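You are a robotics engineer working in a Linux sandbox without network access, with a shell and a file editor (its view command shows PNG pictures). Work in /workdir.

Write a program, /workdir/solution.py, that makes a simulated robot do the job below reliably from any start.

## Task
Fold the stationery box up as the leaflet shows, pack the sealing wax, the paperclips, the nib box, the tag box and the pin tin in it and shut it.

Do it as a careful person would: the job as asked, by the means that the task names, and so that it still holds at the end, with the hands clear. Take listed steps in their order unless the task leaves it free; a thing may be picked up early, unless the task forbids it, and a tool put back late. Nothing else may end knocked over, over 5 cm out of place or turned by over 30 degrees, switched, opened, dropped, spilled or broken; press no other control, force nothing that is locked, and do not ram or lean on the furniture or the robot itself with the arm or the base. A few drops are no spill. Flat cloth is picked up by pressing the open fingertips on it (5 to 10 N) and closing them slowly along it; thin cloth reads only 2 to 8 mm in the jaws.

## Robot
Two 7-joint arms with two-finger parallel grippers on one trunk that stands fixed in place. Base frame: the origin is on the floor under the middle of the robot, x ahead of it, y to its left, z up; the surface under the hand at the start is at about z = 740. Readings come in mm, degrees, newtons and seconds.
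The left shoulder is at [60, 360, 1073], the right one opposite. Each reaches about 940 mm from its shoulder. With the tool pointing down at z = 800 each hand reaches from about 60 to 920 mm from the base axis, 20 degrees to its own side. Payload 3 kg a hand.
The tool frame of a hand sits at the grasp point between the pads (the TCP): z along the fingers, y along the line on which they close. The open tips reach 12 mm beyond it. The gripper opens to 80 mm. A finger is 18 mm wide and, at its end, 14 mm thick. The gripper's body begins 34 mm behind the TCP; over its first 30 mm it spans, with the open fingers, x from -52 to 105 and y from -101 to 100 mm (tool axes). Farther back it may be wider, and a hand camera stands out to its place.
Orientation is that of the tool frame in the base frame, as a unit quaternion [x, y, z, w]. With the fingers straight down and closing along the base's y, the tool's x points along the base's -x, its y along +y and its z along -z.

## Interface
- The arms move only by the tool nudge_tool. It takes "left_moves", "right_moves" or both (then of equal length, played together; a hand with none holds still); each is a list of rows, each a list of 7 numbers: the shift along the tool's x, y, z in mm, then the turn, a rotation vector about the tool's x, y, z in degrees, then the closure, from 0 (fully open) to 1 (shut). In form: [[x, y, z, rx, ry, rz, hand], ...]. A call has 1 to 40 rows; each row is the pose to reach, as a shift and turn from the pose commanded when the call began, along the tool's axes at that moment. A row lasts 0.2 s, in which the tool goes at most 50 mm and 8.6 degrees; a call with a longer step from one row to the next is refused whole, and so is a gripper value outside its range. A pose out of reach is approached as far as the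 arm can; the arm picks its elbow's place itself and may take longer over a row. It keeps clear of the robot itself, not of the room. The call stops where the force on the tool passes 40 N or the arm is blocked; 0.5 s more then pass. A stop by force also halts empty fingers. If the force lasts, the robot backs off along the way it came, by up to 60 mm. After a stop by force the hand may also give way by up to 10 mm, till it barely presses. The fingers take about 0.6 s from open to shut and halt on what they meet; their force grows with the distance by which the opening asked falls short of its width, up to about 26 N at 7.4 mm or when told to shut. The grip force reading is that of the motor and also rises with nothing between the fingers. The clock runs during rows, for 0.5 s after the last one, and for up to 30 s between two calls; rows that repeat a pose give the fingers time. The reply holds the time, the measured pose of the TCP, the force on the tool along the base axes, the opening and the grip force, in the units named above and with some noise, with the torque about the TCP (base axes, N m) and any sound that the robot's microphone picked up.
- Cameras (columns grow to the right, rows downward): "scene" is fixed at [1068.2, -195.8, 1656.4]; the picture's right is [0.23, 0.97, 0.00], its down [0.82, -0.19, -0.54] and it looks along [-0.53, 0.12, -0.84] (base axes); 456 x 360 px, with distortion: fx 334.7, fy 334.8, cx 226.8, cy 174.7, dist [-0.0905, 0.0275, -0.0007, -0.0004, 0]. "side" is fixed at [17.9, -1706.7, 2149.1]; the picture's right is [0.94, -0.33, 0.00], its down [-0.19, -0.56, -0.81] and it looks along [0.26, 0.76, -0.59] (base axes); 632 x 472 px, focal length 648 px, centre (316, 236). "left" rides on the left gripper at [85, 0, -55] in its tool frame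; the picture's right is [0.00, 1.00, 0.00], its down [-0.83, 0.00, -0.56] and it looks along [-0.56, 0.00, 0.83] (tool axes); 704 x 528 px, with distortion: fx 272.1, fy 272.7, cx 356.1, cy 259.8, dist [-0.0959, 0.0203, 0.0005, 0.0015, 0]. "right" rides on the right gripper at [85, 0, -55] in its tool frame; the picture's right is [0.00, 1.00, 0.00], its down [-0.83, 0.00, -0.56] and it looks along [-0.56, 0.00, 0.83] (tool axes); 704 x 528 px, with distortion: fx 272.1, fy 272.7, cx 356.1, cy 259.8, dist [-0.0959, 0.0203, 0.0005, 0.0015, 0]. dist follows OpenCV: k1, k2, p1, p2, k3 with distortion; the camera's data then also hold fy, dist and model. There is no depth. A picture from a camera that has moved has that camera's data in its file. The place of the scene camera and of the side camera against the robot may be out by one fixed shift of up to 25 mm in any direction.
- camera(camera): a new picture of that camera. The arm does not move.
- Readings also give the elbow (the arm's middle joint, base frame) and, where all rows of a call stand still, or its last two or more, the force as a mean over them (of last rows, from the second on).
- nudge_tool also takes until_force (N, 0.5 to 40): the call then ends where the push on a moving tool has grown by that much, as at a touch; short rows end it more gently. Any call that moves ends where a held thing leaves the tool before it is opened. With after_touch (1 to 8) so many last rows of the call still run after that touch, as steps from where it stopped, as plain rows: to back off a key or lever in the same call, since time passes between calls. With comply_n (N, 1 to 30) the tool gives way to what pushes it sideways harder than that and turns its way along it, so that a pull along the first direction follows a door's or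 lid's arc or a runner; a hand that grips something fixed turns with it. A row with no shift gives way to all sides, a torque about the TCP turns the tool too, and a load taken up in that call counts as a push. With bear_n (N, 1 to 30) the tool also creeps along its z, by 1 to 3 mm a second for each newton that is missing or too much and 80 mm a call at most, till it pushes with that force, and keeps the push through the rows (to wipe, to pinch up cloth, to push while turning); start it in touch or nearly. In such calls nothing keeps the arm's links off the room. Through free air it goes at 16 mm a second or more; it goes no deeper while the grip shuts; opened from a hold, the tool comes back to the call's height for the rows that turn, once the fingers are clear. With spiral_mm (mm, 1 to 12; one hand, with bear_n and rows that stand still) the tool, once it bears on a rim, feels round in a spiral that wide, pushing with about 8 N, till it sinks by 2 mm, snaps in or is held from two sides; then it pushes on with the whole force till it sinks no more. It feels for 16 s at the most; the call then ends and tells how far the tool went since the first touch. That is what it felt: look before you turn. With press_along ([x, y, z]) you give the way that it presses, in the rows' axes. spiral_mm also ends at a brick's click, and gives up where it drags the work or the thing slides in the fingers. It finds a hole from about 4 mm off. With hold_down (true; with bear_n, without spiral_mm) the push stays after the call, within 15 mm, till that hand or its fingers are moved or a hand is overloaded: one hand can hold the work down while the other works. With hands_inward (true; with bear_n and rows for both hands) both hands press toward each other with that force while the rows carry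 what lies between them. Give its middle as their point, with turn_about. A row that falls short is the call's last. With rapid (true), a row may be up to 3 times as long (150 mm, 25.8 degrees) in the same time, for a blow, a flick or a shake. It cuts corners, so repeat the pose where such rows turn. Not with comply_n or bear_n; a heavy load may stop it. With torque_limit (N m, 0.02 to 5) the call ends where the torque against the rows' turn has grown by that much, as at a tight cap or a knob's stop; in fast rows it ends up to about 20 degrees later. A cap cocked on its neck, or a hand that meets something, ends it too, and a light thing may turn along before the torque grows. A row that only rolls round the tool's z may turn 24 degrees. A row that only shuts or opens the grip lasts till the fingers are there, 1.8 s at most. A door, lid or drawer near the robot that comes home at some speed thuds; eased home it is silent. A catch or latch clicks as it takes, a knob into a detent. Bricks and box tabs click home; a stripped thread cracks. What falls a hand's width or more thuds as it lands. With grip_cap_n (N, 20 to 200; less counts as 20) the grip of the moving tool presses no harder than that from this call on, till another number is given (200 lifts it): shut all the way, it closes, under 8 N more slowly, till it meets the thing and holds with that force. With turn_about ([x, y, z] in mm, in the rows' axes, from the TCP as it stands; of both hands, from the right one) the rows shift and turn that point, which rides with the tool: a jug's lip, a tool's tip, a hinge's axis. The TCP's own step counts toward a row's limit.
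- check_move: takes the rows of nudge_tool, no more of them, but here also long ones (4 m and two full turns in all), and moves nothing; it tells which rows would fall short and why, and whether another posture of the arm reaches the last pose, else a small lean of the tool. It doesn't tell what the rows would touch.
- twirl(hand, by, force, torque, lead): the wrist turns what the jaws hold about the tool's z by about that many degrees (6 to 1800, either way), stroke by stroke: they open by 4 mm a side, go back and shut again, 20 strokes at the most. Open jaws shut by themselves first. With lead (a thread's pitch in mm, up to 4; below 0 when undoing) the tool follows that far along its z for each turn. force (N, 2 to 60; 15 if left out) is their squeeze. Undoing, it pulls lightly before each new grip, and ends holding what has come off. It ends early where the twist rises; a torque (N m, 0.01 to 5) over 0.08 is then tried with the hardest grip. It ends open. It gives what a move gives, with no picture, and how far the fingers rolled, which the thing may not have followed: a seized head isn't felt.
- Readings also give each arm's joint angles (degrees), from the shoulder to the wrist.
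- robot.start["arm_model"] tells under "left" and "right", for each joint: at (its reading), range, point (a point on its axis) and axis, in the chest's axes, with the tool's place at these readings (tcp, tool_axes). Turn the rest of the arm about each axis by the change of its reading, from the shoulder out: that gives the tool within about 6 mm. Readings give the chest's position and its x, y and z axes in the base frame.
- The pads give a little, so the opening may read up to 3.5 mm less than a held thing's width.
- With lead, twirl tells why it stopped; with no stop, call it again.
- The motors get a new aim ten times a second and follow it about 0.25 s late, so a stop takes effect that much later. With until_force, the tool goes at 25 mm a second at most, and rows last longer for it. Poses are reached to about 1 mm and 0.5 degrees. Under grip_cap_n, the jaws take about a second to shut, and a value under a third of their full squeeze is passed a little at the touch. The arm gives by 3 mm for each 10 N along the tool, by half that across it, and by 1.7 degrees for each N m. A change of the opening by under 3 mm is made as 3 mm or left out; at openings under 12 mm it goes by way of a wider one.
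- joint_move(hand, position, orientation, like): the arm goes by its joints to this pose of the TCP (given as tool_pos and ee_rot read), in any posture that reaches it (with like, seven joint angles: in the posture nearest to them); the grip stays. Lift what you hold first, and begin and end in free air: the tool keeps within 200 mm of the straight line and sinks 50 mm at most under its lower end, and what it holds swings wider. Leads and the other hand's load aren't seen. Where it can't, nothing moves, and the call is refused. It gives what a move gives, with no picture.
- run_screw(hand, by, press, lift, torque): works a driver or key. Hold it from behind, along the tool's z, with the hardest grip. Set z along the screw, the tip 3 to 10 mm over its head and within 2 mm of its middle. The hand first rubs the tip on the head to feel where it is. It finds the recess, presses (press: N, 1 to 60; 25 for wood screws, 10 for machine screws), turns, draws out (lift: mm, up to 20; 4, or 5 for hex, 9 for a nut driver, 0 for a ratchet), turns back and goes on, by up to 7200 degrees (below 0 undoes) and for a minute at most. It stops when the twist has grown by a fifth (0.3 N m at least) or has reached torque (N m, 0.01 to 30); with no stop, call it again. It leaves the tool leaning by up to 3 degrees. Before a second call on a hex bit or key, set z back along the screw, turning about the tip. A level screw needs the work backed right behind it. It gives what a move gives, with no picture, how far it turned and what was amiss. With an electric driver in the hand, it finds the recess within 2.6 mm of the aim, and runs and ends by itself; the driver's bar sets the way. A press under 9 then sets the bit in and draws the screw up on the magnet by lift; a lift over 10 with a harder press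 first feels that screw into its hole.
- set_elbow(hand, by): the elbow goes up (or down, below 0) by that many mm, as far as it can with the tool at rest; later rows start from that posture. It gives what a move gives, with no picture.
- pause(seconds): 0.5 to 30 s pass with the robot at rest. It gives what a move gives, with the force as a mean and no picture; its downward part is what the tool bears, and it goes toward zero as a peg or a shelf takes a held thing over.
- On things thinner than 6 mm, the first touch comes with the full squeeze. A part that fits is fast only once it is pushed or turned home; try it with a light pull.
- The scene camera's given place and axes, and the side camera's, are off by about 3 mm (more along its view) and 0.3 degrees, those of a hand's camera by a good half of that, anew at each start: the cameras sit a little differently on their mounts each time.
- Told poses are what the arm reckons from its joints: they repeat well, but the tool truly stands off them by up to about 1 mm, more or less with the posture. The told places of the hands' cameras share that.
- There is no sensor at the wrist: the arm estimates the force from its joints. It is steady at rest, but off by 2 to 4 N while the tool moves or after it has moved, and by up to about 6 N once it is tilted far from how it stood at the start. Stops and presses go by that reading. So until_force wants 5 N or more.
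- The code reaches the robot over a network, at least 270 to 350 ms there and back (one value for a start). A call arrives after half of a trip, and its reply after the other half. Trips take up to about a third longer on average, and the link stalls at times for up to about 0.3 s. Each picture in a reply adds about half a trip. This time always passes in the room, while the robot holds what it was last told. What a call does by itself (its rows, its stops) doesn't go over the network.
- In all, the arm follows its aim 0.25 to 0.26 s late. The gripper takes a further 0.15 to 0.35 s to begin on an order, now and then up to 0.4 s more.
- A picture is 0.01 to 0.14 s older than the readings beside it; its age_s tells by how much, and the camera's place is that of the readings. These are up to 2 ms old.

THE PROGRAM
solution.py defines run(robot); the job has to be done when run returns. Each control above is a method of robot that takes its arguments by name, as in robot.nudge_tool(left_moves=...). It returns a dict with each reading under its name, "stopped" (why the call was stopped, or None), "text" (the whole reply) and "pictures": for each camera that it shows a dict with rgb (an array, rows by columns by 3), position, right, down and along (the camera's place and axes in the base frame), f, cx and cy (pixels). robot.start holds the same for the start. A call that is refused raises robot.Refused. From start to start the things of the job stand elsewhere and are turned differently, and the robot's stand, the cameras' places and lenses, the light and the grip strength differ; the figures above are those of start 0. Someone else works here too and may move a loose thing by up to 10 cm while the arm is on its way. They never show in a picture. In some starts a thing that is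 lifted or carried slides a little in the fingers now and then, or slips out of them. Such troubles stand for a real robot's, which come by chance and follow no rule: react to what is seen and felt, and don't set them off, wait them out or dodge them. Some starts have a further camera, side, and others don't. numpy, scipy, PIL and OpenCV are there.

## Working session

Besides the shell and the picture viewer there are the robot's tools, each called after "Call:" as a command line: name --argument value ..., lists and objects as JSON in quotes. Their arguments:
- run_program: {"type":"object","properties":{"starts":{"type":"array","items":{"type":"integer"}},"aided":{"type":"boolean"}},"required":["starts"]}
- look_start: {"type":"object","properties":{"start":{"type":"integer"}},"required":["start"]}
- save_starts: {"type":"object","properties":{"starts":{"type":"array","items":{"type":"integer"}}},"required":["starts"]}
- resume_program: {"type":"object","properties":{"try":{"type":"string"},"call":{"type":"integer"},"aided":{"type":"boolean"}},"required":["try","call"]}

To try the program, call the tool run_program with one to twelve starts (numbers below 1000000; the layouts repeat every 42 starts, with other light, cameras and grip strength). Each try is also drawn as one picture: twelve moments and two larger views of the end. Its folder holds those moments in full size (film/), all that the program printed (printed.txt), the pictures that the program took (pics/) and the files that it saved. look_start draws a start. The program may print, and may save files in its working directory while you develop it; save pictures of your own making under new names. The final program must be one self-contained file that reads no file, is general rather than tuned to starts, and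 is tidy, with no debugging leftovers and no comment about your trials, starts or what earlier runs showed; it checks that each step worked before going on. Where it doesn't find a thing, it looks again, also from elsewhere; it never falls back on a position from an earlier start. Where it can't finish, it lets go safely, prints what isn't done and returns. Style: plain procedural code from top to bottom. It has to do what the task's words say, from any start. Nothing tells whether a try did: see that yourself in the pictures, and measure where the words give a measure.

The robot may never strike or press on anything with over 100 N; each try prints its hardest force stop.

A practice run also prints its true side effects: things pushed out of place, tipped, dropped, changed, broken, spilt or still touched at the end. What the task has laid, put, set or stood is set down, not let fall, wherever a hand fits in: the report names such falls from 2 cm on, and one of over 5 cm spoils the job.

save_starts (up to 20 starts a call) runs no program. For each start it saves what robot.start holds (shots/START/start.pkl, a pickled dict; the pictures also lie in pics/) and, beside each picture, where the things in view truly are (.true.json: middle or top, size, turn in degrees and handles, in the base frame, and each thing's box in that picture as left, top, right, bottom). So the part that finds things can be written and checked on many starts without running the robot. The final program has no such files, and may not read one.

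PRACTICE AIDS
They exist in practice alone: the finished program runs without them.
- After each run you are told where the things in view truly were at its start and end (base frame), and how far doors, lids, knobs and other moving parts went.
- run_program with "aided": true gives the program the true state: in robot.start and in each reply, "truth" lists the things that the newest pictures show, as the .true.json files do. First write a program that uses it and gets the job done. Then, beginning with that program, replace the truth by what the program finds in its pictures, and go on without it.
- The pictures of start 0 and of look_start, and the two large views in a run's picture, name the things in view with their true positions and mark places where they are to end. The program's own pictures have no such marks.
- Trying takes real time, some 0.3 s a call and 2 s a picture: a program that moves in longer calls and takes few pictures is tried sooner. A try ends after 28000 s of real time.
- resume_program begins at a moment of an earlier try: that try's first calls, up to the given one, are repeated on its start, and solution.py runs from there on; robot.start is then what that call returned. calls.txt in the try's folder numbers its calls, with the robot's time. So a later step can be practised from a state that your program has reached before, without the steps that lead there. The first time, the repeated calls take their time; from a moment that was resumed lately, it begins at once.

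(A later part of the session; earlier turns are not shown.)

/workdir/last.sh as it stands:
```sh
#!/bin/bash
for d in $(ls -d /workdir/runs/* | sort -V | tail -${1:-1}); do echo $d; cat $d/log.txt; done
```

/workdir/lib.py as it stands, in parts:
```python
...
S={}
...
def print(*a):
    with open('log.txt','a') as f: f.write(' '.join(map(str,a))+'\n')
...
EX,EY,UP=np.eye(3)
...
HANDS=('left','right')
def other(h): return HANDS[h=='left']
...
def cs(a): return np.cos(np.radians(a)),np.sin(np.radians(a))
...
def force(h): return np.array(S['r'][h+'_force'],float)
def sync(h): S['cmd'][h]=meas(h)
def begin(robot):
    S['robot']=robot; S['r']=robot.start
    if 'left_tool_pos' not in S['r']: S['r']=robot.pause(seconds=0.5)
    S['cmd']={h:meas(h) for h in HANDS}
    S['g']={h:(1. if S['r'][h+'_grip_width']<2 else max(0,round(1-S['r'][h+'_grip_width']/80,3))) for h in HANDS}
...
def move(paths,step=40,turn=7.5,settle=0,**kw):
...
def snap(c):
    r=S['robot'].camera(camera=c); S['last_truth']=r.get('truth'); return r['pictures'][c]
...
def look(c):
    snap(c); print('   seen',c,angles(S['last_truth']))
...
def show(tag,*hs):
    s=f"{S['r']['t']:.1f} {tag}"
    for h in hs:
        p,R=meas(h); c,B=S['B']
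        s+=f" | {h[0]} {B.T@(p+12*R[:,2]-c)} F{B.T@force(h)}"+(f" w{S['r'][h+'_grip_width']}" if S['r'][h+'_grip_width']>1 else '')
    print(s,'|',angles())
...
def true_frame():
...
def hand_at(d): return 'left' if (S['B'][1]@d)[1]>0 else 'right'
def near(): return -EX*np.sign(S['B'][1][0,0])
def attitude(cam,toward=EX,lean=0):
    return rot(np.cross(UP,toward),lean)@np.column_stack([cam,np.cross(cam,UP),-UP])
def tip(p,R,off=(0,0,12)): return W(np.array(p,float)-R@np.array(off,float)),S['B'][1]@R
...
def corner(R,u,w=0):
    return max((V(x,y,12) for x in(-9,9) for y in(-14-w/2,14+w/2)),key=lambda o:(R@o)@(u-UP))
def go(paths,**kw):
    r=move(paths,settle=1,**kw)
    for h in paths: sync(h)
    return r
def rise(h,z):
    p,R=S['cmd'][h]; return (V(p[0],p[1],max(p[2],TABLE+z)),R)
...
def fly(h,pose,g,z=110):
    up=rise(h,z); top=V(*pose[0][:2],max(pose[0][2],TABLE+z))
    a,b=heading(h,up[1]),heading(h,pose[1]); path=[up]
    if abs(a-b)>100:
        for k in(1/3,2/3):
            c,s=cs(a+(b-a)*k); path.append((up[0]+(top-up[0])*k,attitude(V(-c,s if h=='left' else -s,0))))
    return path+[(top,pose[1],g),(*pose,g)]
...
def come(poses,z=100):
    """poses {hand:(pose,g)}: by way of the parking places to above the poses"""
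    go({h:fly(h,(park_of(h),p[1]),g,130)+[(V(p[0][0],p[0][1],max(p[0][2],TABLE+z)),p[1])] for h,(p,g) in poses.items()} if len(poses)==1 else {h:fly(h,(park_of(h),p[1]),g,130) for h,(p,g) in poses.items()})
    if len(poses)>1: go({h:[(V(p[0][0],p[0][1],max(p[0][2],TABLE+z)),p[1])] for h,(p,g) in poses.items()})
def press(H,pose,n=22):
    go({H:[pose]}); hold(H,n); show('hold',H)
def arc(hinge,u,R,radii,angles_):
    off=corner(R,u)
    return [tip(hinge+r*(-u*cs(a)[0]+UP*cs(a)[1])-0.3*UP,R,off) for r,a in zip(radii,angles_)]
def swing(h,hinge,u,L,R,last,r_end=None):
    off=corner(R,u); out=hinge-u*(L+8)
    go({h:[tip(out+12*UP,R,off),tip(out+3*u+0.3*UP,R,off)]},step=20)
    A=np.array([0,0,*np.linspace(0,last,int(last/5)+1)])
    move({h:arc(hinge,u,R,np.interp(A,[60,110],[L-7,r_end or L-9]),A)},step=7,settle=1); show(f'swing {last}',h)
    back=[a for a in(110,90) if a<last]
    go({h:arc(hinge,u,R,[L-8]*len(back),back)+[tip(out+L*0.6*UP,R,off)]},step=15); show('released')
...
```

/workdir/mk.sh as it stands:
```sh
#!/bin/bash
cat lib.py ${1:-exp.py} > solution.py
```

View /workdir/start0/pics/000_scene.png

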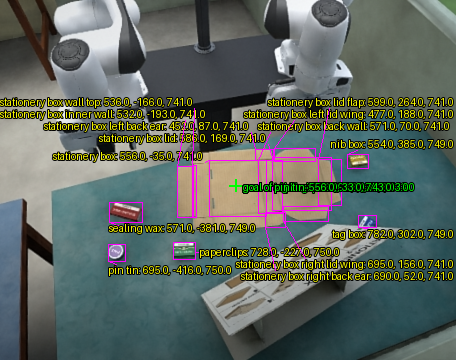

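```bash
cd /workdir; ./last.sh; ls runs/025_start0 runs/025_start0/pics runs/025_start0/film; cat runs/025_start0/calls.txt | cut -c1-120; cat geo.py; python3 -c "
import json;d=json.load(open('shots/0/pics/000_scene.true.json'));print(json.dumps(d,indent=0)[:6000].replace('\n',' '))"
```

```text
/workdir/runs/025_start0
10.0 hold | r [45.2 -44.8 6.0] F[-4.8 -3.3 21.2] w59.8 | @556,-35,-8
16.7 swing 50 | l [-135.4 47.0 35.0] F[-9.9 2.8 2.6] | @560,-35,-9 ls=42
18.2 released | @560,-35,-9 ls=17
26.4 swing 122 | l [-86.0 45.3 37.8] F[-4.3 -0.6 3.3] | @561,-35,-9 ls=120
28.7 released | @561,-35,-9 ls=61
39.5 hold | l [-24.2 71.1 2.7] F[-7.1 3.2 21.3] w79.7 | @560,-36,-9 ls=61
46.0 swing 50 | r [137.3 -48.5 38.1] F[9.7 -4.0 0.4] | @559,-37,-10 ls=61 rs=45
47.6 released | @559,-37,-10 ls=61 rs=19
55.9 swing 122 | r [86.2 -46.5 37.6] F[4.8 0.5 1.5] | @559,-37,-10 ls=61 rs=122
58.2 released | @559,-37,-10 ls=61 rs=62
   seen scene @559,-37,-10 ls=61 rs=62
69.2 hold | l [0.1 154.9 4.9] F[-5.1 1.1 16.1] w72.0 | @559,-37,-10
79.1 ear -1.0 -1.0 | r [-79.9 -52.3 40.2] F[2.3 -1.1 -1.0] | @561,-37,-10 lfe=149 ls=58
81.8 released | @561,-37,-10 lfe=78 ls=56
   seen right @561,-37,-10 lfe=78 ls=56
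91.3 ear 1.0 -1.0 | r [79.4 -52.5 39.1] F[2.4 0.5 0.1] | @560,-37,-10 rfe=148 rs=59
94.0 released | @560,-37,-10 rfe=78
   seen right @560,-37,-10 rfe=78
104.8 hold | r [0.4 -154.0 5.1] F[-1.8 0.5 15.9] w72.0 | @560,-37,-10 lfe=78 rfe=78
114.8 ear -1.0 1.0 | l [-79.8 52.8 39.8] F[-0.4 1.7 1.7] | @561,-37,-10 lbe=149 lfe=78 ls=58 rfe=78
117.6 released | @561,-37,-10 lbe=79 lfe=78 ls=56 rfe=78
   seen left @561,-37,-10 lbe=79 lfe=78 ls=56 rfe=78
   ! 121.7 ['left hand out of reach, approached as far as the arm can: row 9 (row 9: the arm is stretched; short by 4.0 mm and 1.0 degrees)']
     left elbow [361.9, 236.9, 1076.9] q [30.0, 77.0, -32.8, 33.8, 50.9, 100.3, 0.7]
     right elbow [184.0, -103.0, 1232.9] q [78.3, 51.8, -56.6, 129.6, 91.6, 50.7, -124.9]
121.7 ABORT | l [127.4 108.8 75.7] F[1.4 0.1 -0.2] | r [2.1 -154.0 5.2] F[-0.8 -0.1 16.2] w72.0 | @561,-37,-10 lfe=78 rfe=78 rs=57
runs/025_start0:
calls.txt
film
film.png
log.txt
pics
printed.txt
solution.py

runs/025_start0/film:
00_0s.png
01_13s.png
02_18s.png
03_33s.png
04_46s.png
05_56s.png
06_65s.png
07_74s.png
08_91s.png
09_105s.png
10_115s.png
11_122s.png

runs/025_start0/pics:
000_left.json
000_left.png
000_right.json
000_right.png
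000_scene.json
000_scene.png
000_side.json
000_side.png
006_left.json
006_left.png
022_right.json
022_right.png
031_scene.json
031_scene.png
037_right.json
037_right.png
043_right.json
043_right.png
044_right.json
044_right.png
049_right.json
049_right.png
056_left.json
056_left.png
061_left.json
061_left.png
062_left.json
062_left.png
1 3.8 s nudge_tool
2 6.2 s nudge_tool
3 7.8 s nudge_tool
4 10.0 s nudge_tool
5 10.4 s camera
6 12.7 s nudge_tool
7 16.7 s nudge_tool
8 18.2 s nudge_tool
9 19.7 s nudge_tool
10 26.4 s nudge_tool
11 28.7 s nudge_tool
12 33.1 s nudge_tool
13 35.4 s nudge_tool
14 37.1 s nudge_tool
15 39.5 s nudge_tool
16 39.9 s camera
17 42.2 s nudge_tool
18 46.0 s nudge_tool
19 47.6 s nudge_tool
20 49.1 s nudge_tool
21 55.9 s nudge_tool
22 58.2 s nudge_tool
23 58.7 s camera
24 63.5 s nudge_tool
25 65.3 s nudge_tool
26 66.9 s nudge_tool
27 69.2 s nudge_tool
28 69.6 s camera
29 74.2 s nudge_tool
30 79.1 s nudge_tool
31 81.8 s nudge_tool
32 82.2 s camera
33 82.9 s camera
34 86.4 s nudge_tool
35 91.3 s nudge_tool
36 94.0 s nudge_tool
37 94.4 s camera
38 99.1 s nudge_tool
39 100.8 s nudge_tool
40 102.6 s nudge_tool
41 104.8 s nudge_tool
42 105.2 s camera
43 109.7 s nudge_tool
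44 114.8 s nudge_tool
45 117.6 s nudge_tool
46 118.0 s camera
47 118.6 s camera
48 121.7 s nudge_tool
import json,glob,numpy as np,cv2,collections
A=collections.defaultdict(lambda:collections.defaultdict(list))
for s in range(46):
    T={}
    for f in glob.glob(f'shots/{s}/pics/*.true.json'):
        for t in json.load(open(f))['things']: T[t['name']]=t
    b=T['stationery box']; c=np.array(b['centre'])
    ax=[t for n,t in T.items() if n in('stationery box lid','stationery box back wall')]
    far=[t for n,t in T.items() if n in('stationery box lid',)]
    yaw=np.radians(b['yaw'])
    if far:
        d=np.array(far[0]['centre'])-c; yaw=np.arctan2(d[1],d[0])-np.pi/2
    R=np.array([[np.cos(yaw),-np.sin(yaw),0],[np.sin(yaw),np.cos(yaw),0],[0,0,1]])
    for n,t in T.items():
        if 'pivot' in t:
            for k in('centre','pivot'): A[n][k].append(R.T@(np.array(t[k])-c))
            A[n]['axis'].append(R.T@np.array(t['axis']))
            if 'handles' in t: A[n]['h'].append(R.T@(np.array(t['handles'][0])-c))
for n in A: print(n[15:].ljust(16),len(A[n]['axis']),{k:np.round(np.mean(v,0),1).tolist() for k,v in A[n].items()})
def proj(cam,P):
    d=P-np.array(cam['position']); x=d@np.array(cam['right']);y=d@np.array(cam['down']);z=d@np.array(cam['along'])
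    x=x/z;y=y/z
    k1,k2,p1,p2,k3=cam.get('dist',[0]*5); r2=x*x+y*y; f=1+k1*r2+k2*r2**2
    return (x*f+2*p1*x*y+p2*(r2+2*x*x))*cam['f']+cam['cx'],(y*f+p1*(r2+2*y*y)+2*p2*x*y)*cam.get('fy',cam['f'])+cam['cy']
yaw=np.radians(-8.4);c=np.array([555.7,-34.7,742.8]);S=2.6
v,u=np.meshgrid(np.arange(-200*S,350*S)/S,np.arange(-170*S,170*S)/S)
P=c+u[...,None]*np.array([np.cos(yaw),np.sin(yaw),0])+v[...,None]*np.array([-np.sin(yaw),np.cos(yaw),0])
cam=json.load(open('runs/005_start0/pics/017_left.json'));im=cv2.imread('runs/005_start0/pics/017_left.png')
mx,my=proj(cam,P);o=cv2.remap(im,mx.astype('f4'),my.astype('f4'),cv2.INTER_CUBIC)
for k in range(-200,350,50): cv2.line(o,(int((k+200)*S),0),(int((k+200)*S),15),(0,0,255));cv2.putText(o,str(k),(int((k+200)*S),28),0,.5,(0,0,255))
for k in range(-150,170,50): cv2.line(o,(0,int((k+170)*S)),(15,int((k+170)*S)),(0,0,255));cv2.putText(o,str(k),(16,int((k+170)*S)),0,.5,(0,0,255))
cv2.imwrite('pics/a.png',o)
{ "time_s": 0.0, "things": [ { "name": "stationery box", "centre": [ 556.0, -35.0, 741.0 ], "size": [ 193.0, 163.0, 3.0 ], "yaw": -8.0, "tilt": 0, "foot_top_z": [ 740.0, 743.0 ], "box": [ 209, 160, 266, 216 ] }, { "name": "sealing wax", "centre": [ 571.0, -381.0, 749.0 ], "size": [ 90.0, 40.0, 18.0 ], "yaw": -118.0, "tilt": 0, "foot_top_z": [ 740.0, 758.0 ], "box": [ 109, 202, 142, 222 ] }, { "name": "stationery box inside", "top": [ 556.0, -33.0, 743.0 ], "size": [ 166.0, 126.0 ], "yaw": -8.0 }, { "name": "paperclips", "centre": [ 728.0, -227.0, 750.0 ], "size": [ 60.0, 40.0, 20.0 ], "yaw": -100.0, "tilt": 0, "foot_top_z": [ 740.0, 760.0 ], "box": [ 173, 242, 195, 259 ] }, { "name": "nib box", "centre": [ 554.0, 385.0, 749.0 ], "size": [ 55.0, 36.0, 18.0 ], "yaw": 87.0, "tilt": 0, "foot_top_z": [ 740.0, 758.0 ], "box": [ 347, 154, 368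, 168 ] }, { "name": "tag box", "centre": [ 782.0, 302.0, 749.0 ], "size": [ 70.0, 38.0, 18.0 ], "yaw": -51.0, "tilt": 0, "foot_top_z": [ 740.0, 758.0 ], "box": [ 358, 215, 376, 227 ] }, { "name": "pin tin", "centre": [ 695.0, -416.0, 750.0 ], "size": [ 44.0, 44.0, 20.0 ], "yaw": -120.0, "tilt": 0, "foot_top_z": [ 740.0, 760.0 ], "box": [ 108, 244, 125, 261 ] }, { "name": "stationery box lid", "centre": [ 586.0, 169.0, 741.0 ], "moves": "turns", "axis": [ 0.99, -0.15, 0.0 ], "pivot": [ 574.0, 94.0, 741.0 ], "now": 0.0, "shut_open": [ 90.0, 0.0 ], "box": [ 272, 157, 331, 210 ] }, { "name": "stationery box back wall", "centre": [ 571.0, 70.0, 741.0 ], "moves": "turns", "axis": [ 0.99, -0.15, 0.0 ], "pivot": [ 567.0, 46.0, 741.0 ], "now": -0.0, "shut_open": [ 90.0, 0.0 ], "box": [ 258, 160, 282, 213 ] }, { "name": "stationery box left lid wing", "centre": [ 477.0, 188.0, 741.0 ], "handles": [ [ 465.0, 201.0, 741.0 ] ], "moves": "turns", "axis": [ 0.15, 0.99, 0.0 ], "pivot": [ 494.0, 183.0, 741.0 ], "now": 0.0, "shut_open": [ 90.0, 0.0 ], "box": [ 274, 148, 315, 161 ] }, { "name": "stationery box left back ear", "centre": [ 452.0, 87.0, 741.0 ], "handles": [ [ 464.0, 106.0, 741.0 ] ], "moves": "turns", "axis": [ 0.99, -0.15, 0.0 ], "pivot": [ 447.0, 60.0, 741.0 ], "now": 0.0, "shut_open": [ 90.0, 0.0 ], "box": [ 255, 149, 273, 160 ] }, { "name": "stationery box inner wall", "centre": [ 532.0, -193.0, 741.0 ], "handles": [ [ 530.0, -209.0, 741.0 ] ], "moves": "turns", "axis": [ -0.99, 0.15, 0.0 ], "pivot": [ 536.0, -170.0, 741.0 ], "now": 0.0, "shut_open": [ 90.0, 0.0 ], "box": [ 177, 166, 193, 217 ] }, { "name": "stationery box lid flap", "centre": [ 599.0, 264.0, 741.0 ], "handles": [ [ 601.0, 277.0, 741.0 ] ], "moves": "turns", "axis": [ 0.99, -0.15, 0.0 ], "pivot": [ 597.0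, 245.0, 741.0 ], "now": 0.0, "shut_open": [ 90.0, 0.0 ], "box": [ 318, 159, 341, 205 ] }, { "name": "stationery box wall top", "centre": [ 536.0, -166.0, 741.0 ], "moves": "turns", "axis": [ -0.99, 0.15, 0.0 ], "pivot": [ 537.0, -163.0, 741.0 ], "now": -0.0, "shut_open": [ 90.0, 0.0 ], "box": [ 192, 165, 196, 217 ] }, { "name": "stationery box right lid wing", "centre": [ 695.0, 156.0, 741.0 ], "handles": [ [ 710.0, 165.0, 741.0 ] ], "moves": "turns", "axis": [ -0.15, -0.99, 0.0 ], "pivot": [ 677.0, 156.0, 741.0 ], "now": 0.0, "shut_open": [ 90.0, 0.0 ], "box": [ 283, 206, 328, 221 ] }, { "name": "stationery box right back ear", "centre": [ 690.0, 52.0, 741.0 ], "handles": [ [ 689.0, 73.0, 741.0 ] ], "moves": "turns", "axis": [ 0.99, -0.15, 0.0 ], "pivot": [ 687.0, 25.0, 741.0 ], "now": 0.0, "shut_open": [ 90.0, 0.0 ], "box": [ 265, 212, 285, 227 ] } ] }
```

View /workdir/runs/025_start0/film.png

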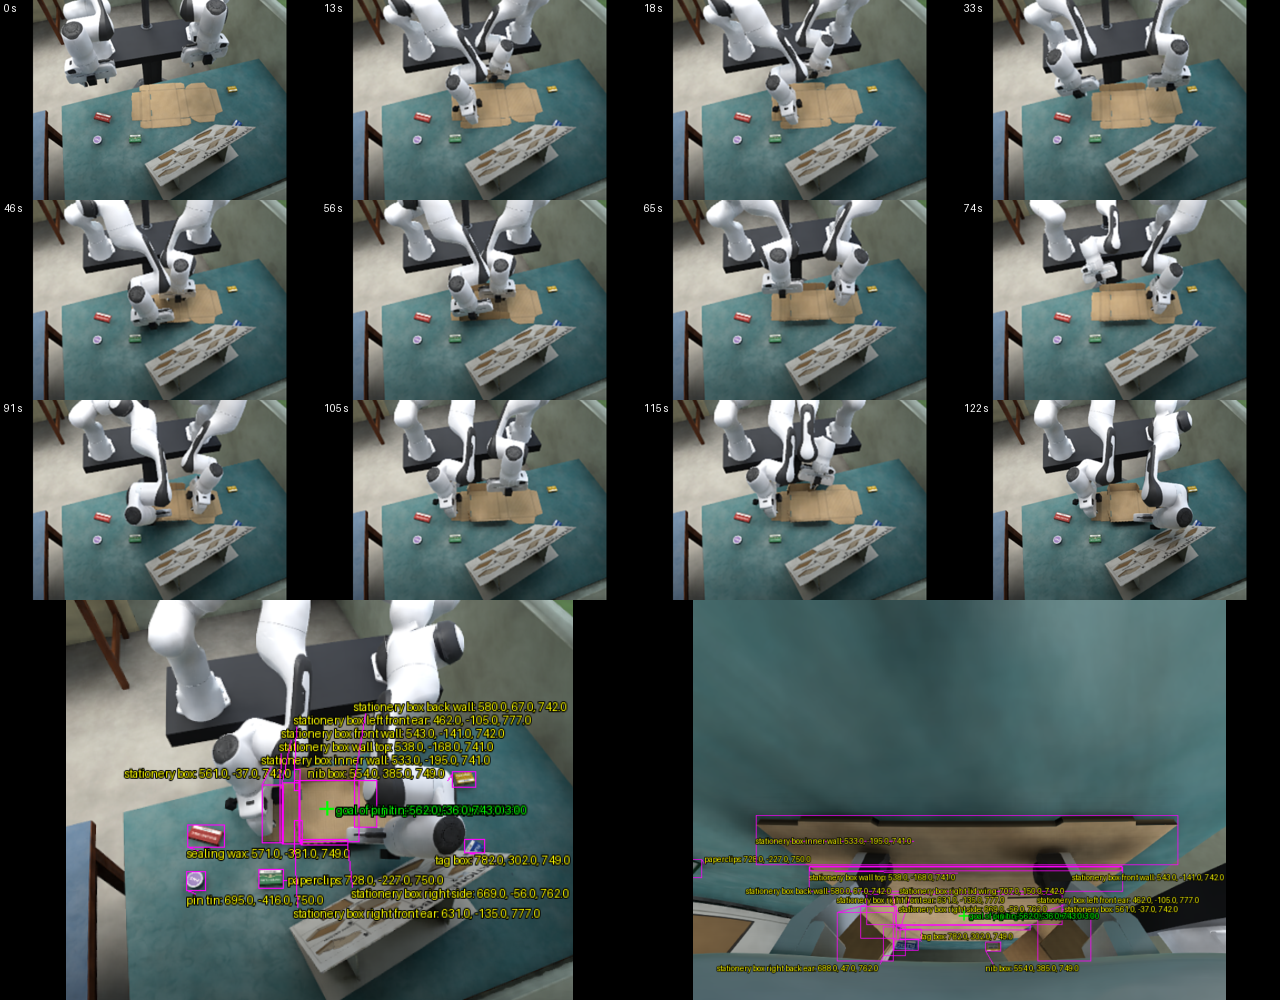

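View /workdir/runs/025_start0/pics/062_left.png

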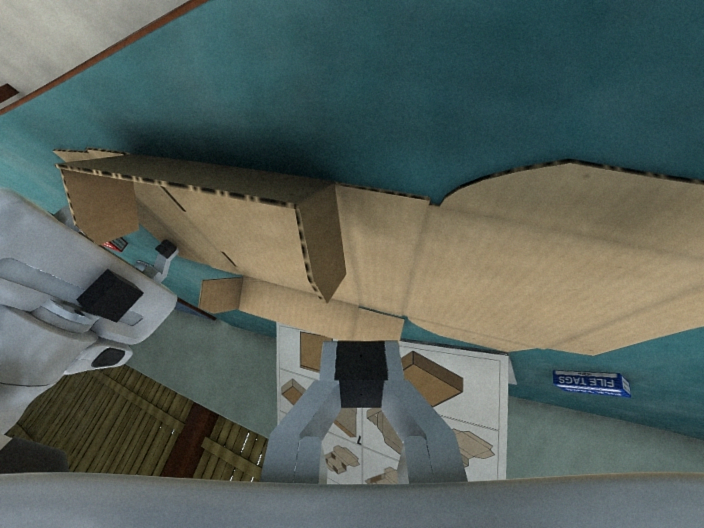

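```bash
cd /workdir; cat > lay.py <<'E'
import json,glob,numpy as np,cv2
def proj(cam,P):
    d=P-np.array(cam['position']); x=d@np.array(cam['right']);y=d@np.array(cam['down']);z=d@np.array(cam['along'])
    x=x/z;y=y/z
    k1,k2,p1,p2,k3=cam.get('dist',[0]*5); r2=x*x+y*y; f=1+k1*r2+k2*r2**2
    return (x*f+2*p1*x*y+p2*(r2+2*x*x))*cam['f']+cam['cx'],(y*f+p1*(r2+2*y*y)+2*p2*x*y)*cam.get('fy',cam['f'])+cam['cy']
tiles=[]
for s in range(42):
    cam=json.load(open(f'shots/{s}/pics/000_scene.json'));im=cv2.imread(f'shots/{s}/pics/000_scene.png')
    k=5
    Y,X=np.meshgrid(np.arange(750,-600,-k),np.arange(1150,250,-k))
    P=np.dstack([X,Y,np.full(X.shape,740.)])
    mx,my=proj(cam,P);o=cv2.remap(im,mx.astype('f4'),my.astype('f4'),cv2.INTER_LINEAR)
    cv2.drawMarker(o,(750//k,(1150-550)//k),(0,0,255),cv2.MARKER_CROSS,10)
    cv2.putText(o,str(s),(3,14),0,.5,(0,255,255))
    tiles.append(o)
for n,(a,b) in enumerate([(0,24),(24,42)]):
    t=tiles[a:b]; t+= [t[0]*0]*(-len(t)%6)
    cv2.imwrite(f'pics/lay{n}.png',np.vstack([np.hstack(t[i:i+6]) for i in range(0,len(t),6)]))
E
python3 lay.py
```

```text
(no output)
```

View /workdir/pics/lay0.png

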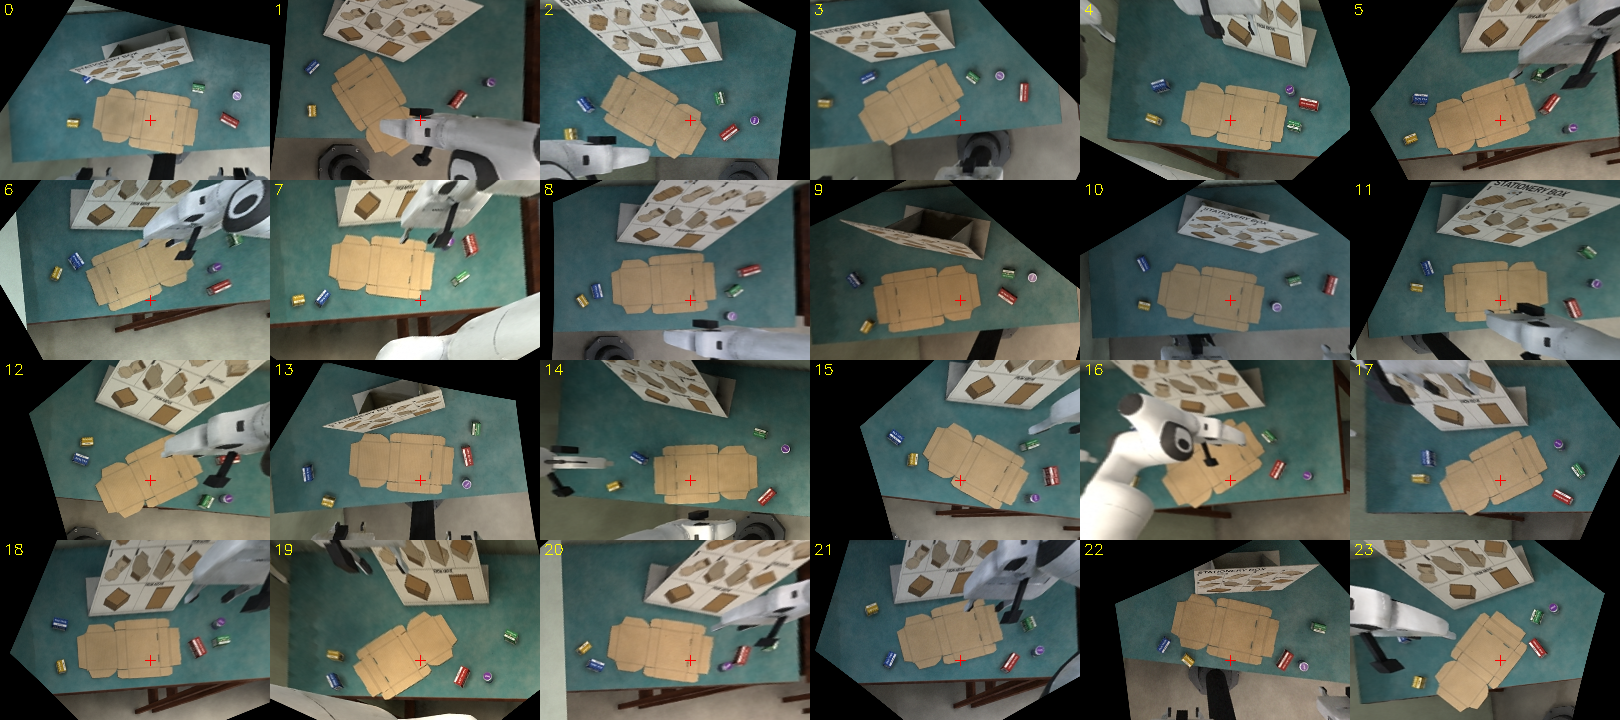

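View /workdir/pics/lay1.png

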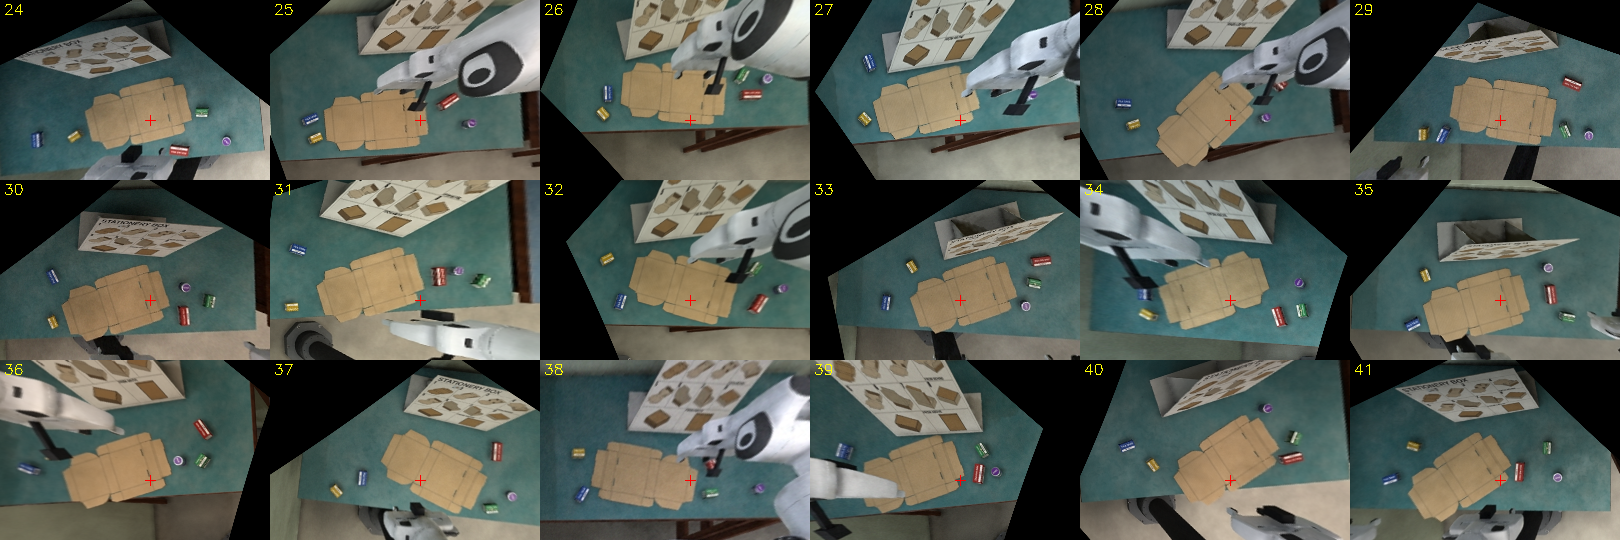

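```bash
cd /workdir; grep -l -E "s=1[3-6][0-9]" runs/*/log.txt runs/*/printed.txt; for f in $(grep -l -E "s=1[3-6][0-9]" runs/*/log.txt runs/*/printed.txt); do echo $f; cut -c1-220 $f | tail -22; done
```

```text
runs/012_start0/log.txt
runs/012_start0/log.txt
38.5 hover | r tip [156.2 -48.2 4.6] err [0.0 0.0 0.0] F [3.1 -0.8 0.2] w 0.0 | box=[560.0, -36.0, 741.0],-7.0,tilt0 ls=35
40.6 edge | r tip [152.9 -49.1 5.8] err [0.0 0.0 0.0] F [7.2 0.3 -1.2] w 0.0 | box=[560.0, -36.0, 741.0],-7.0,tilt0 ls=35 rs=2
43.3 up | r tip [140.1 -48.1 35.8] err [0.0 0.0 0.0] F [2.6 -0.5 -1.2] w 0.0 | box=[560.0, -37.0, 741.0],-7.0,tilt0 ls=35 rs=6
45.4 off | r tip [153.0 -48.4 5.0] err [0.0 0.0 0.0] F [1.5 0.2 -0.7] w 0.0 | box=[560.0, -37.0, 741.0],-7.0,tilt0 ls=35 rs=6
47.3 edge | r tip [152.7 -49.4 5.8] err [0.0 0.0 0.0] F [4.8 0.2 -0.9] w 0.0 | box=[560.0, -37.0, 741.0],-7.0,tilt0 ls=35 rs=6
50.2 up | r tip [136.5 -50.3 39.7] err [0.0 0.0 0.0] F [7.1 -1.7 -1.1] w 0.0 | box=[559.0, -37.0, 741.0],-8.0,tilt0 ls=35 rs=46
54.1 over 165 | r tip [64.8 -46.6 28.7] err [-4.2 1.9 12.5] F [-10.5 -5.1 28.0] w 0.0 | box=[560.0, -37.0, 741.0],-7.0,tilt0 ls=35 rbe=-29 rfe=-29 rs=148
56.7 released | box=[566.0, -37.0, 741.0],-6.0,tilt0 ls=35 rbe=-20 rfe=-20 rs=78
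box=[566.0, -37.0, 741.0],-6.0,tilt0 ls=35 rbe=-20 rfe=-20 rs=78
73.2 ear -1 -1 | r tip [-70.6 -75.2 13.9] err [0.6 -0.4 -0.1] F [1.6 -1.3 0.2] w 0.0 | box=[563.0, -36.0, 742.0],-6.0,tilt0 lfe=-2 ls=26
76.0 released | box=[563.0, -36.0, 742.0],-6.0,tilt0 lfe=-2
box=[563.0, -36.0, 742.0],-6.0,tilt0 lfe=-2
84.0 ear 1 -1 | r tip [71.9 -74.6 14.9] err [0.6 0.2 0.9] F [1.1 -0.7 0.3] w 0.0 | box=[566.0, -32.0, 742.0],-5.0,tilt0 fw=1 l=1 rs=78
86.7 released | box=[566.0, -32.0, 742.0],-5.0,tilt0 bw=-1 fw=1 l=1
box=[566.0, -32.0, 742.0],-5.0,tilt0 bw=-1 fw=1 l=1
103.0 ear -1 1 | l tip [-70.9 74.6 14.2] err [0.4 -0.2 0.2] F [0.4 -0.3 2.0] w 0.0 | box=[567.0, -32.0, 742.0],-5.0,tilt0 lbe=-1 lfe=-1 ls=26
105.8 released | box=[567.0, -32.0, 742.0],-5.0,tilt0 lbe=-1 lfe=-1
box=[567.0, -32.0, 742.0],-5.0,tilt0 lbe=-1 lfe=-1
113.7 ear 1 1 | l tip [71.4 74.8 14.1] err [0.1 -0.0 0.1] F [-0.5 0.3 1.6] w 0.0 | box=[567.0, -32.0, 742.0],-5.0,tilt0 lfe=-1 rbe=-20 rs=78
116.4 released | box=[567.0, -32.0, 742.0],-5.0,tilt0 lfe=-1 rbe=-20
box=[567.0, -32.0, 742.0],-5.0,tilt0 lfe=-1 rbe=-20
box=[566.0, -32.0, 742.0],-5.0,tilt0 rbe=-20 rs=78
```

```bash
cd /workdir
cat > exp.py <<'E'
def swing2(h,hinge,u,L,R):
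    off=corner(R,u); out=hinge-u*(L+8)
    go({h:[tip(out+12*UP,R,off),tip(out+3*u+0.3*UP,R,off)]},step=20)
    A=np.array([0,0,*np.linspace(0,120,25)])
    move({h:arc(hinge,u,R,np.interp(A,[60,110],[L-7,L-8]),A)},step=7,settle=1); show('120',h)
    for a in range(126,165,6):
        move({h:arc(hinge,u,R,[L-8],[a])},step=7,settle=2); show(str(a),h)
        if np.linalg.norm(force(h))>22: break
    go({h:arc(hinge,u,R,[L-8]*3,[130,110,90])+[tip(out+L*0.6*UP,R,off)]},step=15); show('released')
def side2(out):
    u=-out; h=hand_at(out); H=other(h)
    own=EY if hand_at(EY)==h else -EY
    R=attitude(near(),own,15); hinge=96.5*out+60*own
    ph,g=(tip(45*u-45*own+9*UP,attitude(-own,-own,20)),0.25) if out@near()>0 else (tip(25*u-72*own+7*UP,attitude(u,own,1)),0)
    come({H:(ph,g),h:(tip(hinge-56*u+12*UP,R,corner(R,u)),1)})
    press(H,ph)
    snap(h); true_frame()
    swing(h,hinge,u,48.5,R,50); true_frame()
    swing2(h,hinge,u,48.5,R)
def main(robot):
    begin(robot); true_frame()
    side2(near()); side2(-near())
    go({h:[rise(h,130)] for h in HANDS})
    look('left'); look('right'); look('scene')
E
./mk.sh
```

```text
(no output)
```

Call:
run_program --starts '[0]' --aided true

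```text
start 0: the program ran to its end; ended at 85 s after 40 calls; force stops 0; side effects: none; picture: runs/026_start0/film.png
truly, at the start (base frame, mm): stationery box middle [556.0, -35.0, 741.0], turned -8.0 degrees; sealing wax middle [571.0, -381.0, 749.0], turned -118.0 degrees; stationery box inside top [556.0, -33.0, 743.0], turned -8.0 degrees; paperclips middle [728.0, -227.0, 750.0], turned -100.0 degrees; nib box middle [554.0, 385.0, 749.0], turned 87.0 degrees; tag box middle [782.0, 302.0, 749.0], turned -51.0 degrees; pin tin middle [695.0, -416.0, 750.0], turned -120.0 degrees; stationery box lid middle [586.0, 169.0, 741.0], turned to 0.0 degrees (shut 90.0, open 0.0); stationery box back wall middle [571.0, 70.0, 741.0], turned to -0.0 degrees (shut 90.0, open 0.0); stationery box left lid wing middle [477.0, 188.0, 741.0], turned to 0.0 degrees (shut 90.0, open 0.0); stationery box left back ear middle [452.0, 87.0, 741.0], turned to 0.0 degrees (shut 90.0, open 0.0); stationery box inner wall middle [532.0, -193.0, 741.0], turned to 0.0 degrees (shut 90.0, open 0.0); stationery box lid flap middle [599.0, 264.0, 741.0], turned to 0.0 degrees (shut 90.0, open 0.0); stationery box wall top middle [536.0, -166.0, 741.0], turned to -0.0 degrees (shut 90.0, open 0.0); stationery box right lid wing middle [695.0, 156.0, 741.0], turned to 0.0 degrees (shut 90.0, open 0.0); stationery box right back ear middle [690.0, 52.0, 741.0], turned to 0.0 degrees (shut 90.0, open 0.0)
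truly, at the end (base frame, mm): stationery box middle [560.0, -37.0, 742.0], turned -10.0 degrees; sealing wax middle [571.0, -381.0, 749.0], turned -118.0 degrees; stationery box inside top [560.0, -35.0, 743.0], turned -10.0 degrees; paperclips middle [728.0, -227.0, 750.0], turned -100.0 degrees; nib box middle [554.0, 385.0, 749.0], turned 87.0 degrees; tag box middle [782.0, 302.0, 749.0], turned -51.0 degrees; pin tin middle [695.0, -416.0, 750.0], turned -120.0 degrees; stationery box back wall middle [578.0, 68.0, 742.0], turned to 0.0 degrees (shut 90.0, open 0.0); stationery box left back ear middle [474.0, 84.0, 765.0], turned to -17.7 degrees (shut 90.0, open 0.0); stationery box right front ear middle [645.0, -160.0, 765.0], turned to -15.0 degrees (shut 90.0, open 0.0); stationery box right side middle [656.0, -54.0, 766.0], turned to 86.3 degrees (shut 90.0, open 0.0); stationery box left side middle [463.0, -19.0, 766.0], turned to 86.9 degrees (shut 90.0, open 0.0); stationery box right back ear middle [682.0, 47.0, 765.0], turned to -16.5 degrees (shut 90.0, open 0.0); stationery box lid middle [596.0, 167.0, 742.0], turned to -0.0 degrees (shut 90.0, open 0.0); stationery box left lid wing middle [488.0, 189.0, 742.0], turned to 0.0 degrees (shut 90.0, open 0.0); stationery box front wall middle [541.0, -141.0, 742.0], turned to 0.0 degrees (shut 90.0, open 0.0)
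truly, parts that move: stationery box lid turns from 90 (shut) to 0 (open) degrees: 0 at the start, 0 to 0 on the way, -0 at the end; stationery box back wall turns from 90 (shut) to 0 (open) degrees: -0 at the start, -0 to -0 on the way, 0 at the end; stationery box left lid wing turns from 90 (shut) to 0 (open) degrees: 0 at the start, 0 to 0 on the way, 0 at the end; stationery box left back ear turns from 90 (shut) to 0 (open) degrees: 0 at the start, -41 to 0 on the way, -17.7 at the end; stationery box inner wall turns from 90 (shut) to 0 (open) degrees: 0 at the start, 0 to 0 on the way, -0 at the end; stationery box lid flap turns from 90 (shut) to 0 (open) degrees: 0 at the start, 0 to 0 on the way, 0 at the end; stationery box wall top turns from 90 (shut) to 0 (open) degrees: -0 at the start, -0 to -0 on the way, -0 at the end; stationery box right lid wing turns from 90 (shut) to 0 (open) degrees: 0 at the start, 0 to 0 on the way, 0 at the end
```

```bash
cd /workdir; ./last.sh
```

```text
/workdir/runs/026_start0
10.0 hold | r [45.2 -44.8 6.0] F[-4.8 -3.3 21.2] w59.8 | @556,-35,-8
16.7 swing 50 | l [-135.4 47.0 35.0] F[-9.9 2.8 2.6] | @560,-35,-9 ls=42
18.2 released | @560,-35,-9 ls=17
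26.4 120 | l [-86.4 45.0 39.1] F[-3.7 -0.2 2.6] | @561,-35,-9 ls=119
27.9 126 | l [-82.6 45.0 36.7] F[-4.4 -0.2 1.1] | @561,-35,-9 ls=125
29.4 132 | l [-79.3 45.0 34.5] F[-3.5 -1.4 2.4] | @561,-35,-9 ls=131
31.0 138 | l [-76.8 45.1 32.1] F[-4.2 -1.2 5.6] | @561,-35,-9 lbe=-2 lfe=-2 ls=136
32.5 144 | l [-74.5 45.1 29.5] F[-7.5 -0.8 6.9] | @561,-35,-9 lbe=-11 lfe=-11 ls=140
34.0 150 | l [-72.3 45.2 26.8] F[-7.8 0.4 9.1] | @561,-35,-9 lbe=-21 lfe=-21 ls=144
35.6 156 | l [-70.6 45.2 24.6] F[-9.5 0.4 11.3] | @561,-35,-9 lbe=-32 lfe=-32 ls=148
37.1 162 | l [-69.1 45.2 22.5] F[-11.4 1.5 16.7] | @561,-35,-9 lbe=-41 lfe=-46 ls=151
39.9 released | @561,-35,-9 lbe=-18 lfe=-20 ls=87
51.0 hold | l [-24.0 71.1 2.7] F[-6.9 3.3 21.0] w79.7 | @561,-36,-9 lbe=-18 ls=87
57.6 swing 50 | r [137.1 -48.6 37.8] F[10.7 -3.7 1.9] | @560,-37,-10 lbe=-18 ls=87 rs=45
59.0 released | @560,-37,-10 lbe=-18 ls=87 rs=18
67.4 120 | r [86.9 -47.1 39.2] F[7.0 0.5 0.4] | @560,-37,-10 lbe=-18 ls=87 rs=121
68.9 126 | r [83.2 -46.9 36.8] F[6.2 0.7 -0.1] | @560,-37,-10 lbe=-18 ls=87 rs=127
70.4 132 | r [79.5 -47.0 34.1] F[5.1 1.0 1.2] | @560,-37,-10 lbe=-18 ls=87 rs=133
71.9 138 | r [77.8 -47.0 32.3] F[8.0 0.6 2.3] | @560,-37,-10 lbe=-18 ls=87 rbe=-4 rfe=-4 rs=136
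73.6 144 | r [76.0 -47.1 30.6] F[8.3 0.8 5.0] | @560,-37,-10 lbe=-18 ls=87 rbe=-10 rfe=-10 rs=139
75.2 150 | r [74.6 -47.2 28.7] F[8.7 0.9 7.2] | @560,-37,-10 lbe=-18 ls=87 rbe=-17 rfe=-17 rs=142
76.7 156 | r [73.2 -47.0 26.4] F[8.0 -0.4 11.1] | @560,-37,-10 lbe=-18 ls=87 rbe=-26 rfe=-26 rs=146
78.2 162 | r [71.8 -47.1 24.2] F[7.0 -0.9 15.3] | @560,-37,-10 lbe=-18 ls=87 rbe=-39 rfe=-36 rs=150
81.1 released | @560,-37,-10 lbe=-18 ls=87 rbe=-16 rfe=-15 rs=86
   seen left @560,-37,-10 lbe=-18 ls=87 rbe=-16 rfe=-15 rs=86
   seen right @560,-37,-10 lbe=-18 ls=87 rbe=-16 rfe=-15 rs=86
   seen scene @560,-37,-10 lbe=-18 ls=87 rbe=-16 rfe=-15 rs=86
```

```bash
cd /workdir; python3 - <<'E'
s=open('exp.py').read()
a=s.index("def swing2"); b=s.index("def side2")
s=s[:a]+'''def swing2(h,hinge,u,L,R):
    off=corner(R,u); out=hinge-u*(L+8)
    go({h:[tip(out+12*UP,R,off),tip(out+3*u+0.3*UP,R,off)]},step=20)
    top=130 if u@near()<0 else 100
    A=np.array([0,0,*np.linspace(0,top,25)])
    move({h:arc(hinge,u,R,np.interp(A,[60,110],[L-7,L-8]),A)},step=7,settle=1); show('top',h)
    for t in (0.5,3,10,30,30):
        S['r']=S['robot'].pause(seconds=t); show(f'dwell {t}',h)
        go({h:arc(hinge,u,R,[L-8]*3,[90,70,45])},step=15); show('released')
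        go({h:arc(hinge,u,R,[L-8]*4,[70,90,(90+top)/2,top])},step=10)
    go({h:arc(hinge,u,R,[L-8]*2,[100,90])+[tip(out+L*0.6*UP,R,off)]},step=15); show('released')
    S['r']=S['robot'].pause(seconds=30); show('after 30')
'''+s[b:]
open('exp.py','w').write(s)
E
./mk.sh
```

```text
(no output)
```

Call:
run_program --starts '[0]' --aided true

```text
start 0: the program ran to its end; ended at 17 s after 7 calls; force stops 1, the hardest at 40 N; side effects: vr box is still touched; picture: runs/027_start0/film.png
truly, at the start (base frame, mm): stationery box middle [556.0, -35.0, 741.0], turned -8.0 degrees; sealing wax middle [571.0, -381.0, 749.0], turned -118.0 degrees; stationery box inside top [556.0, -33.0, 743.0], turned -8.0 degrees; paperclips middle [728.0, -227.0, 750.0], turned -100.0 degrees; nib box middle [554.0, 385.0, 749.0], turned 87.0 degrees; tag box middle [782.0, 302.0, 749.0], turned -51.0 degrees; pin tin middle [695.0, -416.0, 750.0], turned -120.0 degrees; stationery box lid middle [586.0, 169.0, 741.0], turned to 0.0 degrees (shut 90.0, open 0.0); stationery box back wall middle [571.0, 70.0, 741.0], turned to -0.0 degrees (shut 90.0, open 0.0); stationery box left lid wing middle [477.0, 188.0, 741.0], turned to 0.0 degrees (shut 90.0, open 0.0); stationery box left back ear middle [452.0, 87.0, 741.0], turned to 0.0 degrees (shut 90.0, open 0.0); stationery box inner wall middle [532.0, -193.0, 741.0], turned to 0.0 degrees (shut 90.0, open 0.0); stationery box lid flap middle [599.0, 264.0, 741.0], turned to 0.0 degrees (shut 90.0, open 0.0); stationery box wall top middle [536.0, -166.0, 741.0], turned to -0.0 degrees (shut 90.0, open 0.0); stationery box right lid wing middle [695.0, 156.0, 741.0], turned to 0.0 degrees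 (shut 90.0, open 0.0); stationery box right back ear middle [690.0, 52.0, 741.0], turned to 0.0 degrees (shut 90.0, open 0.0)
truly, at the end (base frame, mm): stationery box middle [565.0, -37.0, 741.0], turned -10.0 degrees; sealing wax middle [571.0, -381.0, 749.0], turned -118.0 degrees; stationery box inside top [566.0, -35.0, 743.0], turned -10.0 degrees; paperclips middle [728.0, -227.0, 750.0], turned -100.0 degrees; nib box middle [554.0, 385.0, 749.0], turned 87.0 degrees; tag box middle [782.0, 302.0, 749.0], turned -51.0 degrees; pin tin middle [695.0, -416.0, 750.0], turned -120.0 degrees; stationery box left side middle [447.0, -16.0, 747.0], turned to 13.7 degrees (shut 90.0, open 0.0); stationery box front wall middle [547.0, -141.0, 742.0], turned to 0.0 degrees (shut 90.0, open 0.0); stationery box left back ear middle [465.0, 88.0, 747.0], turned to 0.0 degrees (shut 90.0, open 0.0); stationery box right side middle [684.0, -57.0, 742.0], turned to 0.0 degrees (shut 90.0, open 0.0); stationery box wall top middle [543.0, -168.0, 742.0], turned to -0.0 degrees (shut 90.0, open 0.0); stationery box right front ear middle [666.0, -163.0, 742.0], turned to 0.0 degrees (shut 90.0, open 0.0); stationery box inner wall middle [538.0, -194.0, 742.0], turned to -0.0 degrees (shut 90.0, open 0.0); stationery box back wall middle [584.0, 68.0, 741.0], turned to -0.0 degrees (shut 90.0, open 0.0); stationery box left front ear middle [429.0, -122.0, 747.0], turned to 0.0 degrees (shut 90.0, open 0.0)
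truly, parts that move: stationery box lid turns from 90 (shut) to 0 (open) degrees: 0 at the start, 0 to 0 on the way, 0 at the end; stationery box back wall turns from 90 (shut) to 0 (open) degrees: -0 at the start, -0 to -0 on the way, -0 at the end; stationery box left lid wing turns from 90 (shut) to 0 (open) degrees: 0 at the start, 0 to 0 on the way, 0 at the end; stationery box left back ear turns from 90 (shut) to 0 (open) degrees: 0 at the start, 0 to 0 on the way, 0 at the end; stationery box inner wall turns from 90 (shut) to 0 (open) degrees: 0 at the start, 0 to 0 on the way, -0 at the end; stationery box lid flap turns from 90 (shut) to 0 (open) degrees: 0 at the start, 0 to 0 on the way, 0 at the end; stationery box wall top turns from 90 (shut) to 0 (open) degrees: -0 at the start, -0 to -0 on the way, -0 at the end; stationery box right lid wing turns from 90 (shut) to 0 (open) degrees: 0 at the start, 0 to 0 on the way, 0 at the end
```

```bash
cd /workdir; ./last.sh
```

```text
/workdir/runs/027_start0
9.9 hold | r [45.9 -44.8 6.0] F[-5.0 -2.6 21.1] w59.8 | @556,-35,-8
   ! 16.6 ['stopped in row 15 (right hand): the force on the tool passed its limit at 40 N (the readings are from after the stop)']
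     left elbow [236.0, 253.9, 1327.0] q [24.1, 24.8, 17.7, 140.0, 33.1, 10.5, -0.8]
     right elbow [304.0, -268.9, 1269.1] q [17.4, 38.5, 9.5, 117.7, 39.9, 16.8, -94.6]
16.6 ABORT | l [-137.7 47.3 31.4] F[-0.2 0.9 1.0] | r [50.1 -45.5 6.5] F[2.3 -0.8 2.2] w60.2 | @565,-37,-10 ls=14
```

```bash
cd /workdir
cat > exp.py <<'E'
def own(h): return (EY if hand_at(EY)==h else -EY)
def ang(name):
    for t in S['r']['truth']:
        if t['name']=='stationery box '+name: return t['now']
def jaw(hinge,out,cam,A,phi,w,z):
    R=attitude(cam,-out,phi); s=np.sign(R[:,1]@-out)
    return (*tip(hinge-A*out+(2.8+z)*UP,R,(0,s*(w/2+14),12)),1-w/80)
def pinch(h,hinge,out,cam,L,t0,top,last=None,depth=6,pre=5):
    ext=L*cs(t0)[0]+1.4*cs(t0)[1]; A=80-ext-5+14
    s=max(L*cs(t0)[1]-1.4,0)
    J=lambda phi,w,z:jaw(hinge,out,cam,A,phi,w,z)
    p=J(-2,80,8); go({h:fly(h,p[:2],0,75) if t0==0 else [p]})
    path=[J(-2,80,0),J(-2,80,-depth),J(-2,80,-depth),J(-2,75,-depth),J(-2,75-pre,-depth),J(-2,75-pre,-depth)]
    for phi in np.linspace(0,top,13):
        c,sn=cs(phi)
        t=phi+np.degrees(np.arcsin(min(1,(s+A*sn)/L)))
        w=(A+L*cs(t)[0])*c+(L*cs(t)[1]-1.4)*sn-14
        path.append(J(phi,w-pre,-depth))
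    if last:
        w1=A*c-14+A*sn*np.tan(np.radians(90+top-last))+1.4
        path+=[J(top,x,-depth) for x in np.linspace(w-pre,w1,10)]
    move({h:path},step=8,settle=2); show(f'pinch t0={t0} A={A:.0f} plan {t:.0f}',h); sync(h)
    go({h:[J(top,80,4),J(top,80,4),J(-2,80,8)]},step=10); show('released',h)
def main(robot):
    begin(robot); true_frame()
    h='right'
    for out,name in((EX,'right side'),(-EX,'left side')):
        hinge=96.5*out
        pinch(h,hinge,out,own(h),48.5,0,24)
        snap(h); true_frame()
        pinch(h,hinge,out,own(h),48.5,ang(name) or 1,24)
        snap(h); true_frame()
        pinch(h,hinge,out,own(h),48.5,ang(name) or 1,24,120)
        snap(h); true_frame()
    go({h:[rise(h,130)] for h in HANDS})
    look('right'); look('scene')
E
./mk.sh
```

```text
(no output)
```

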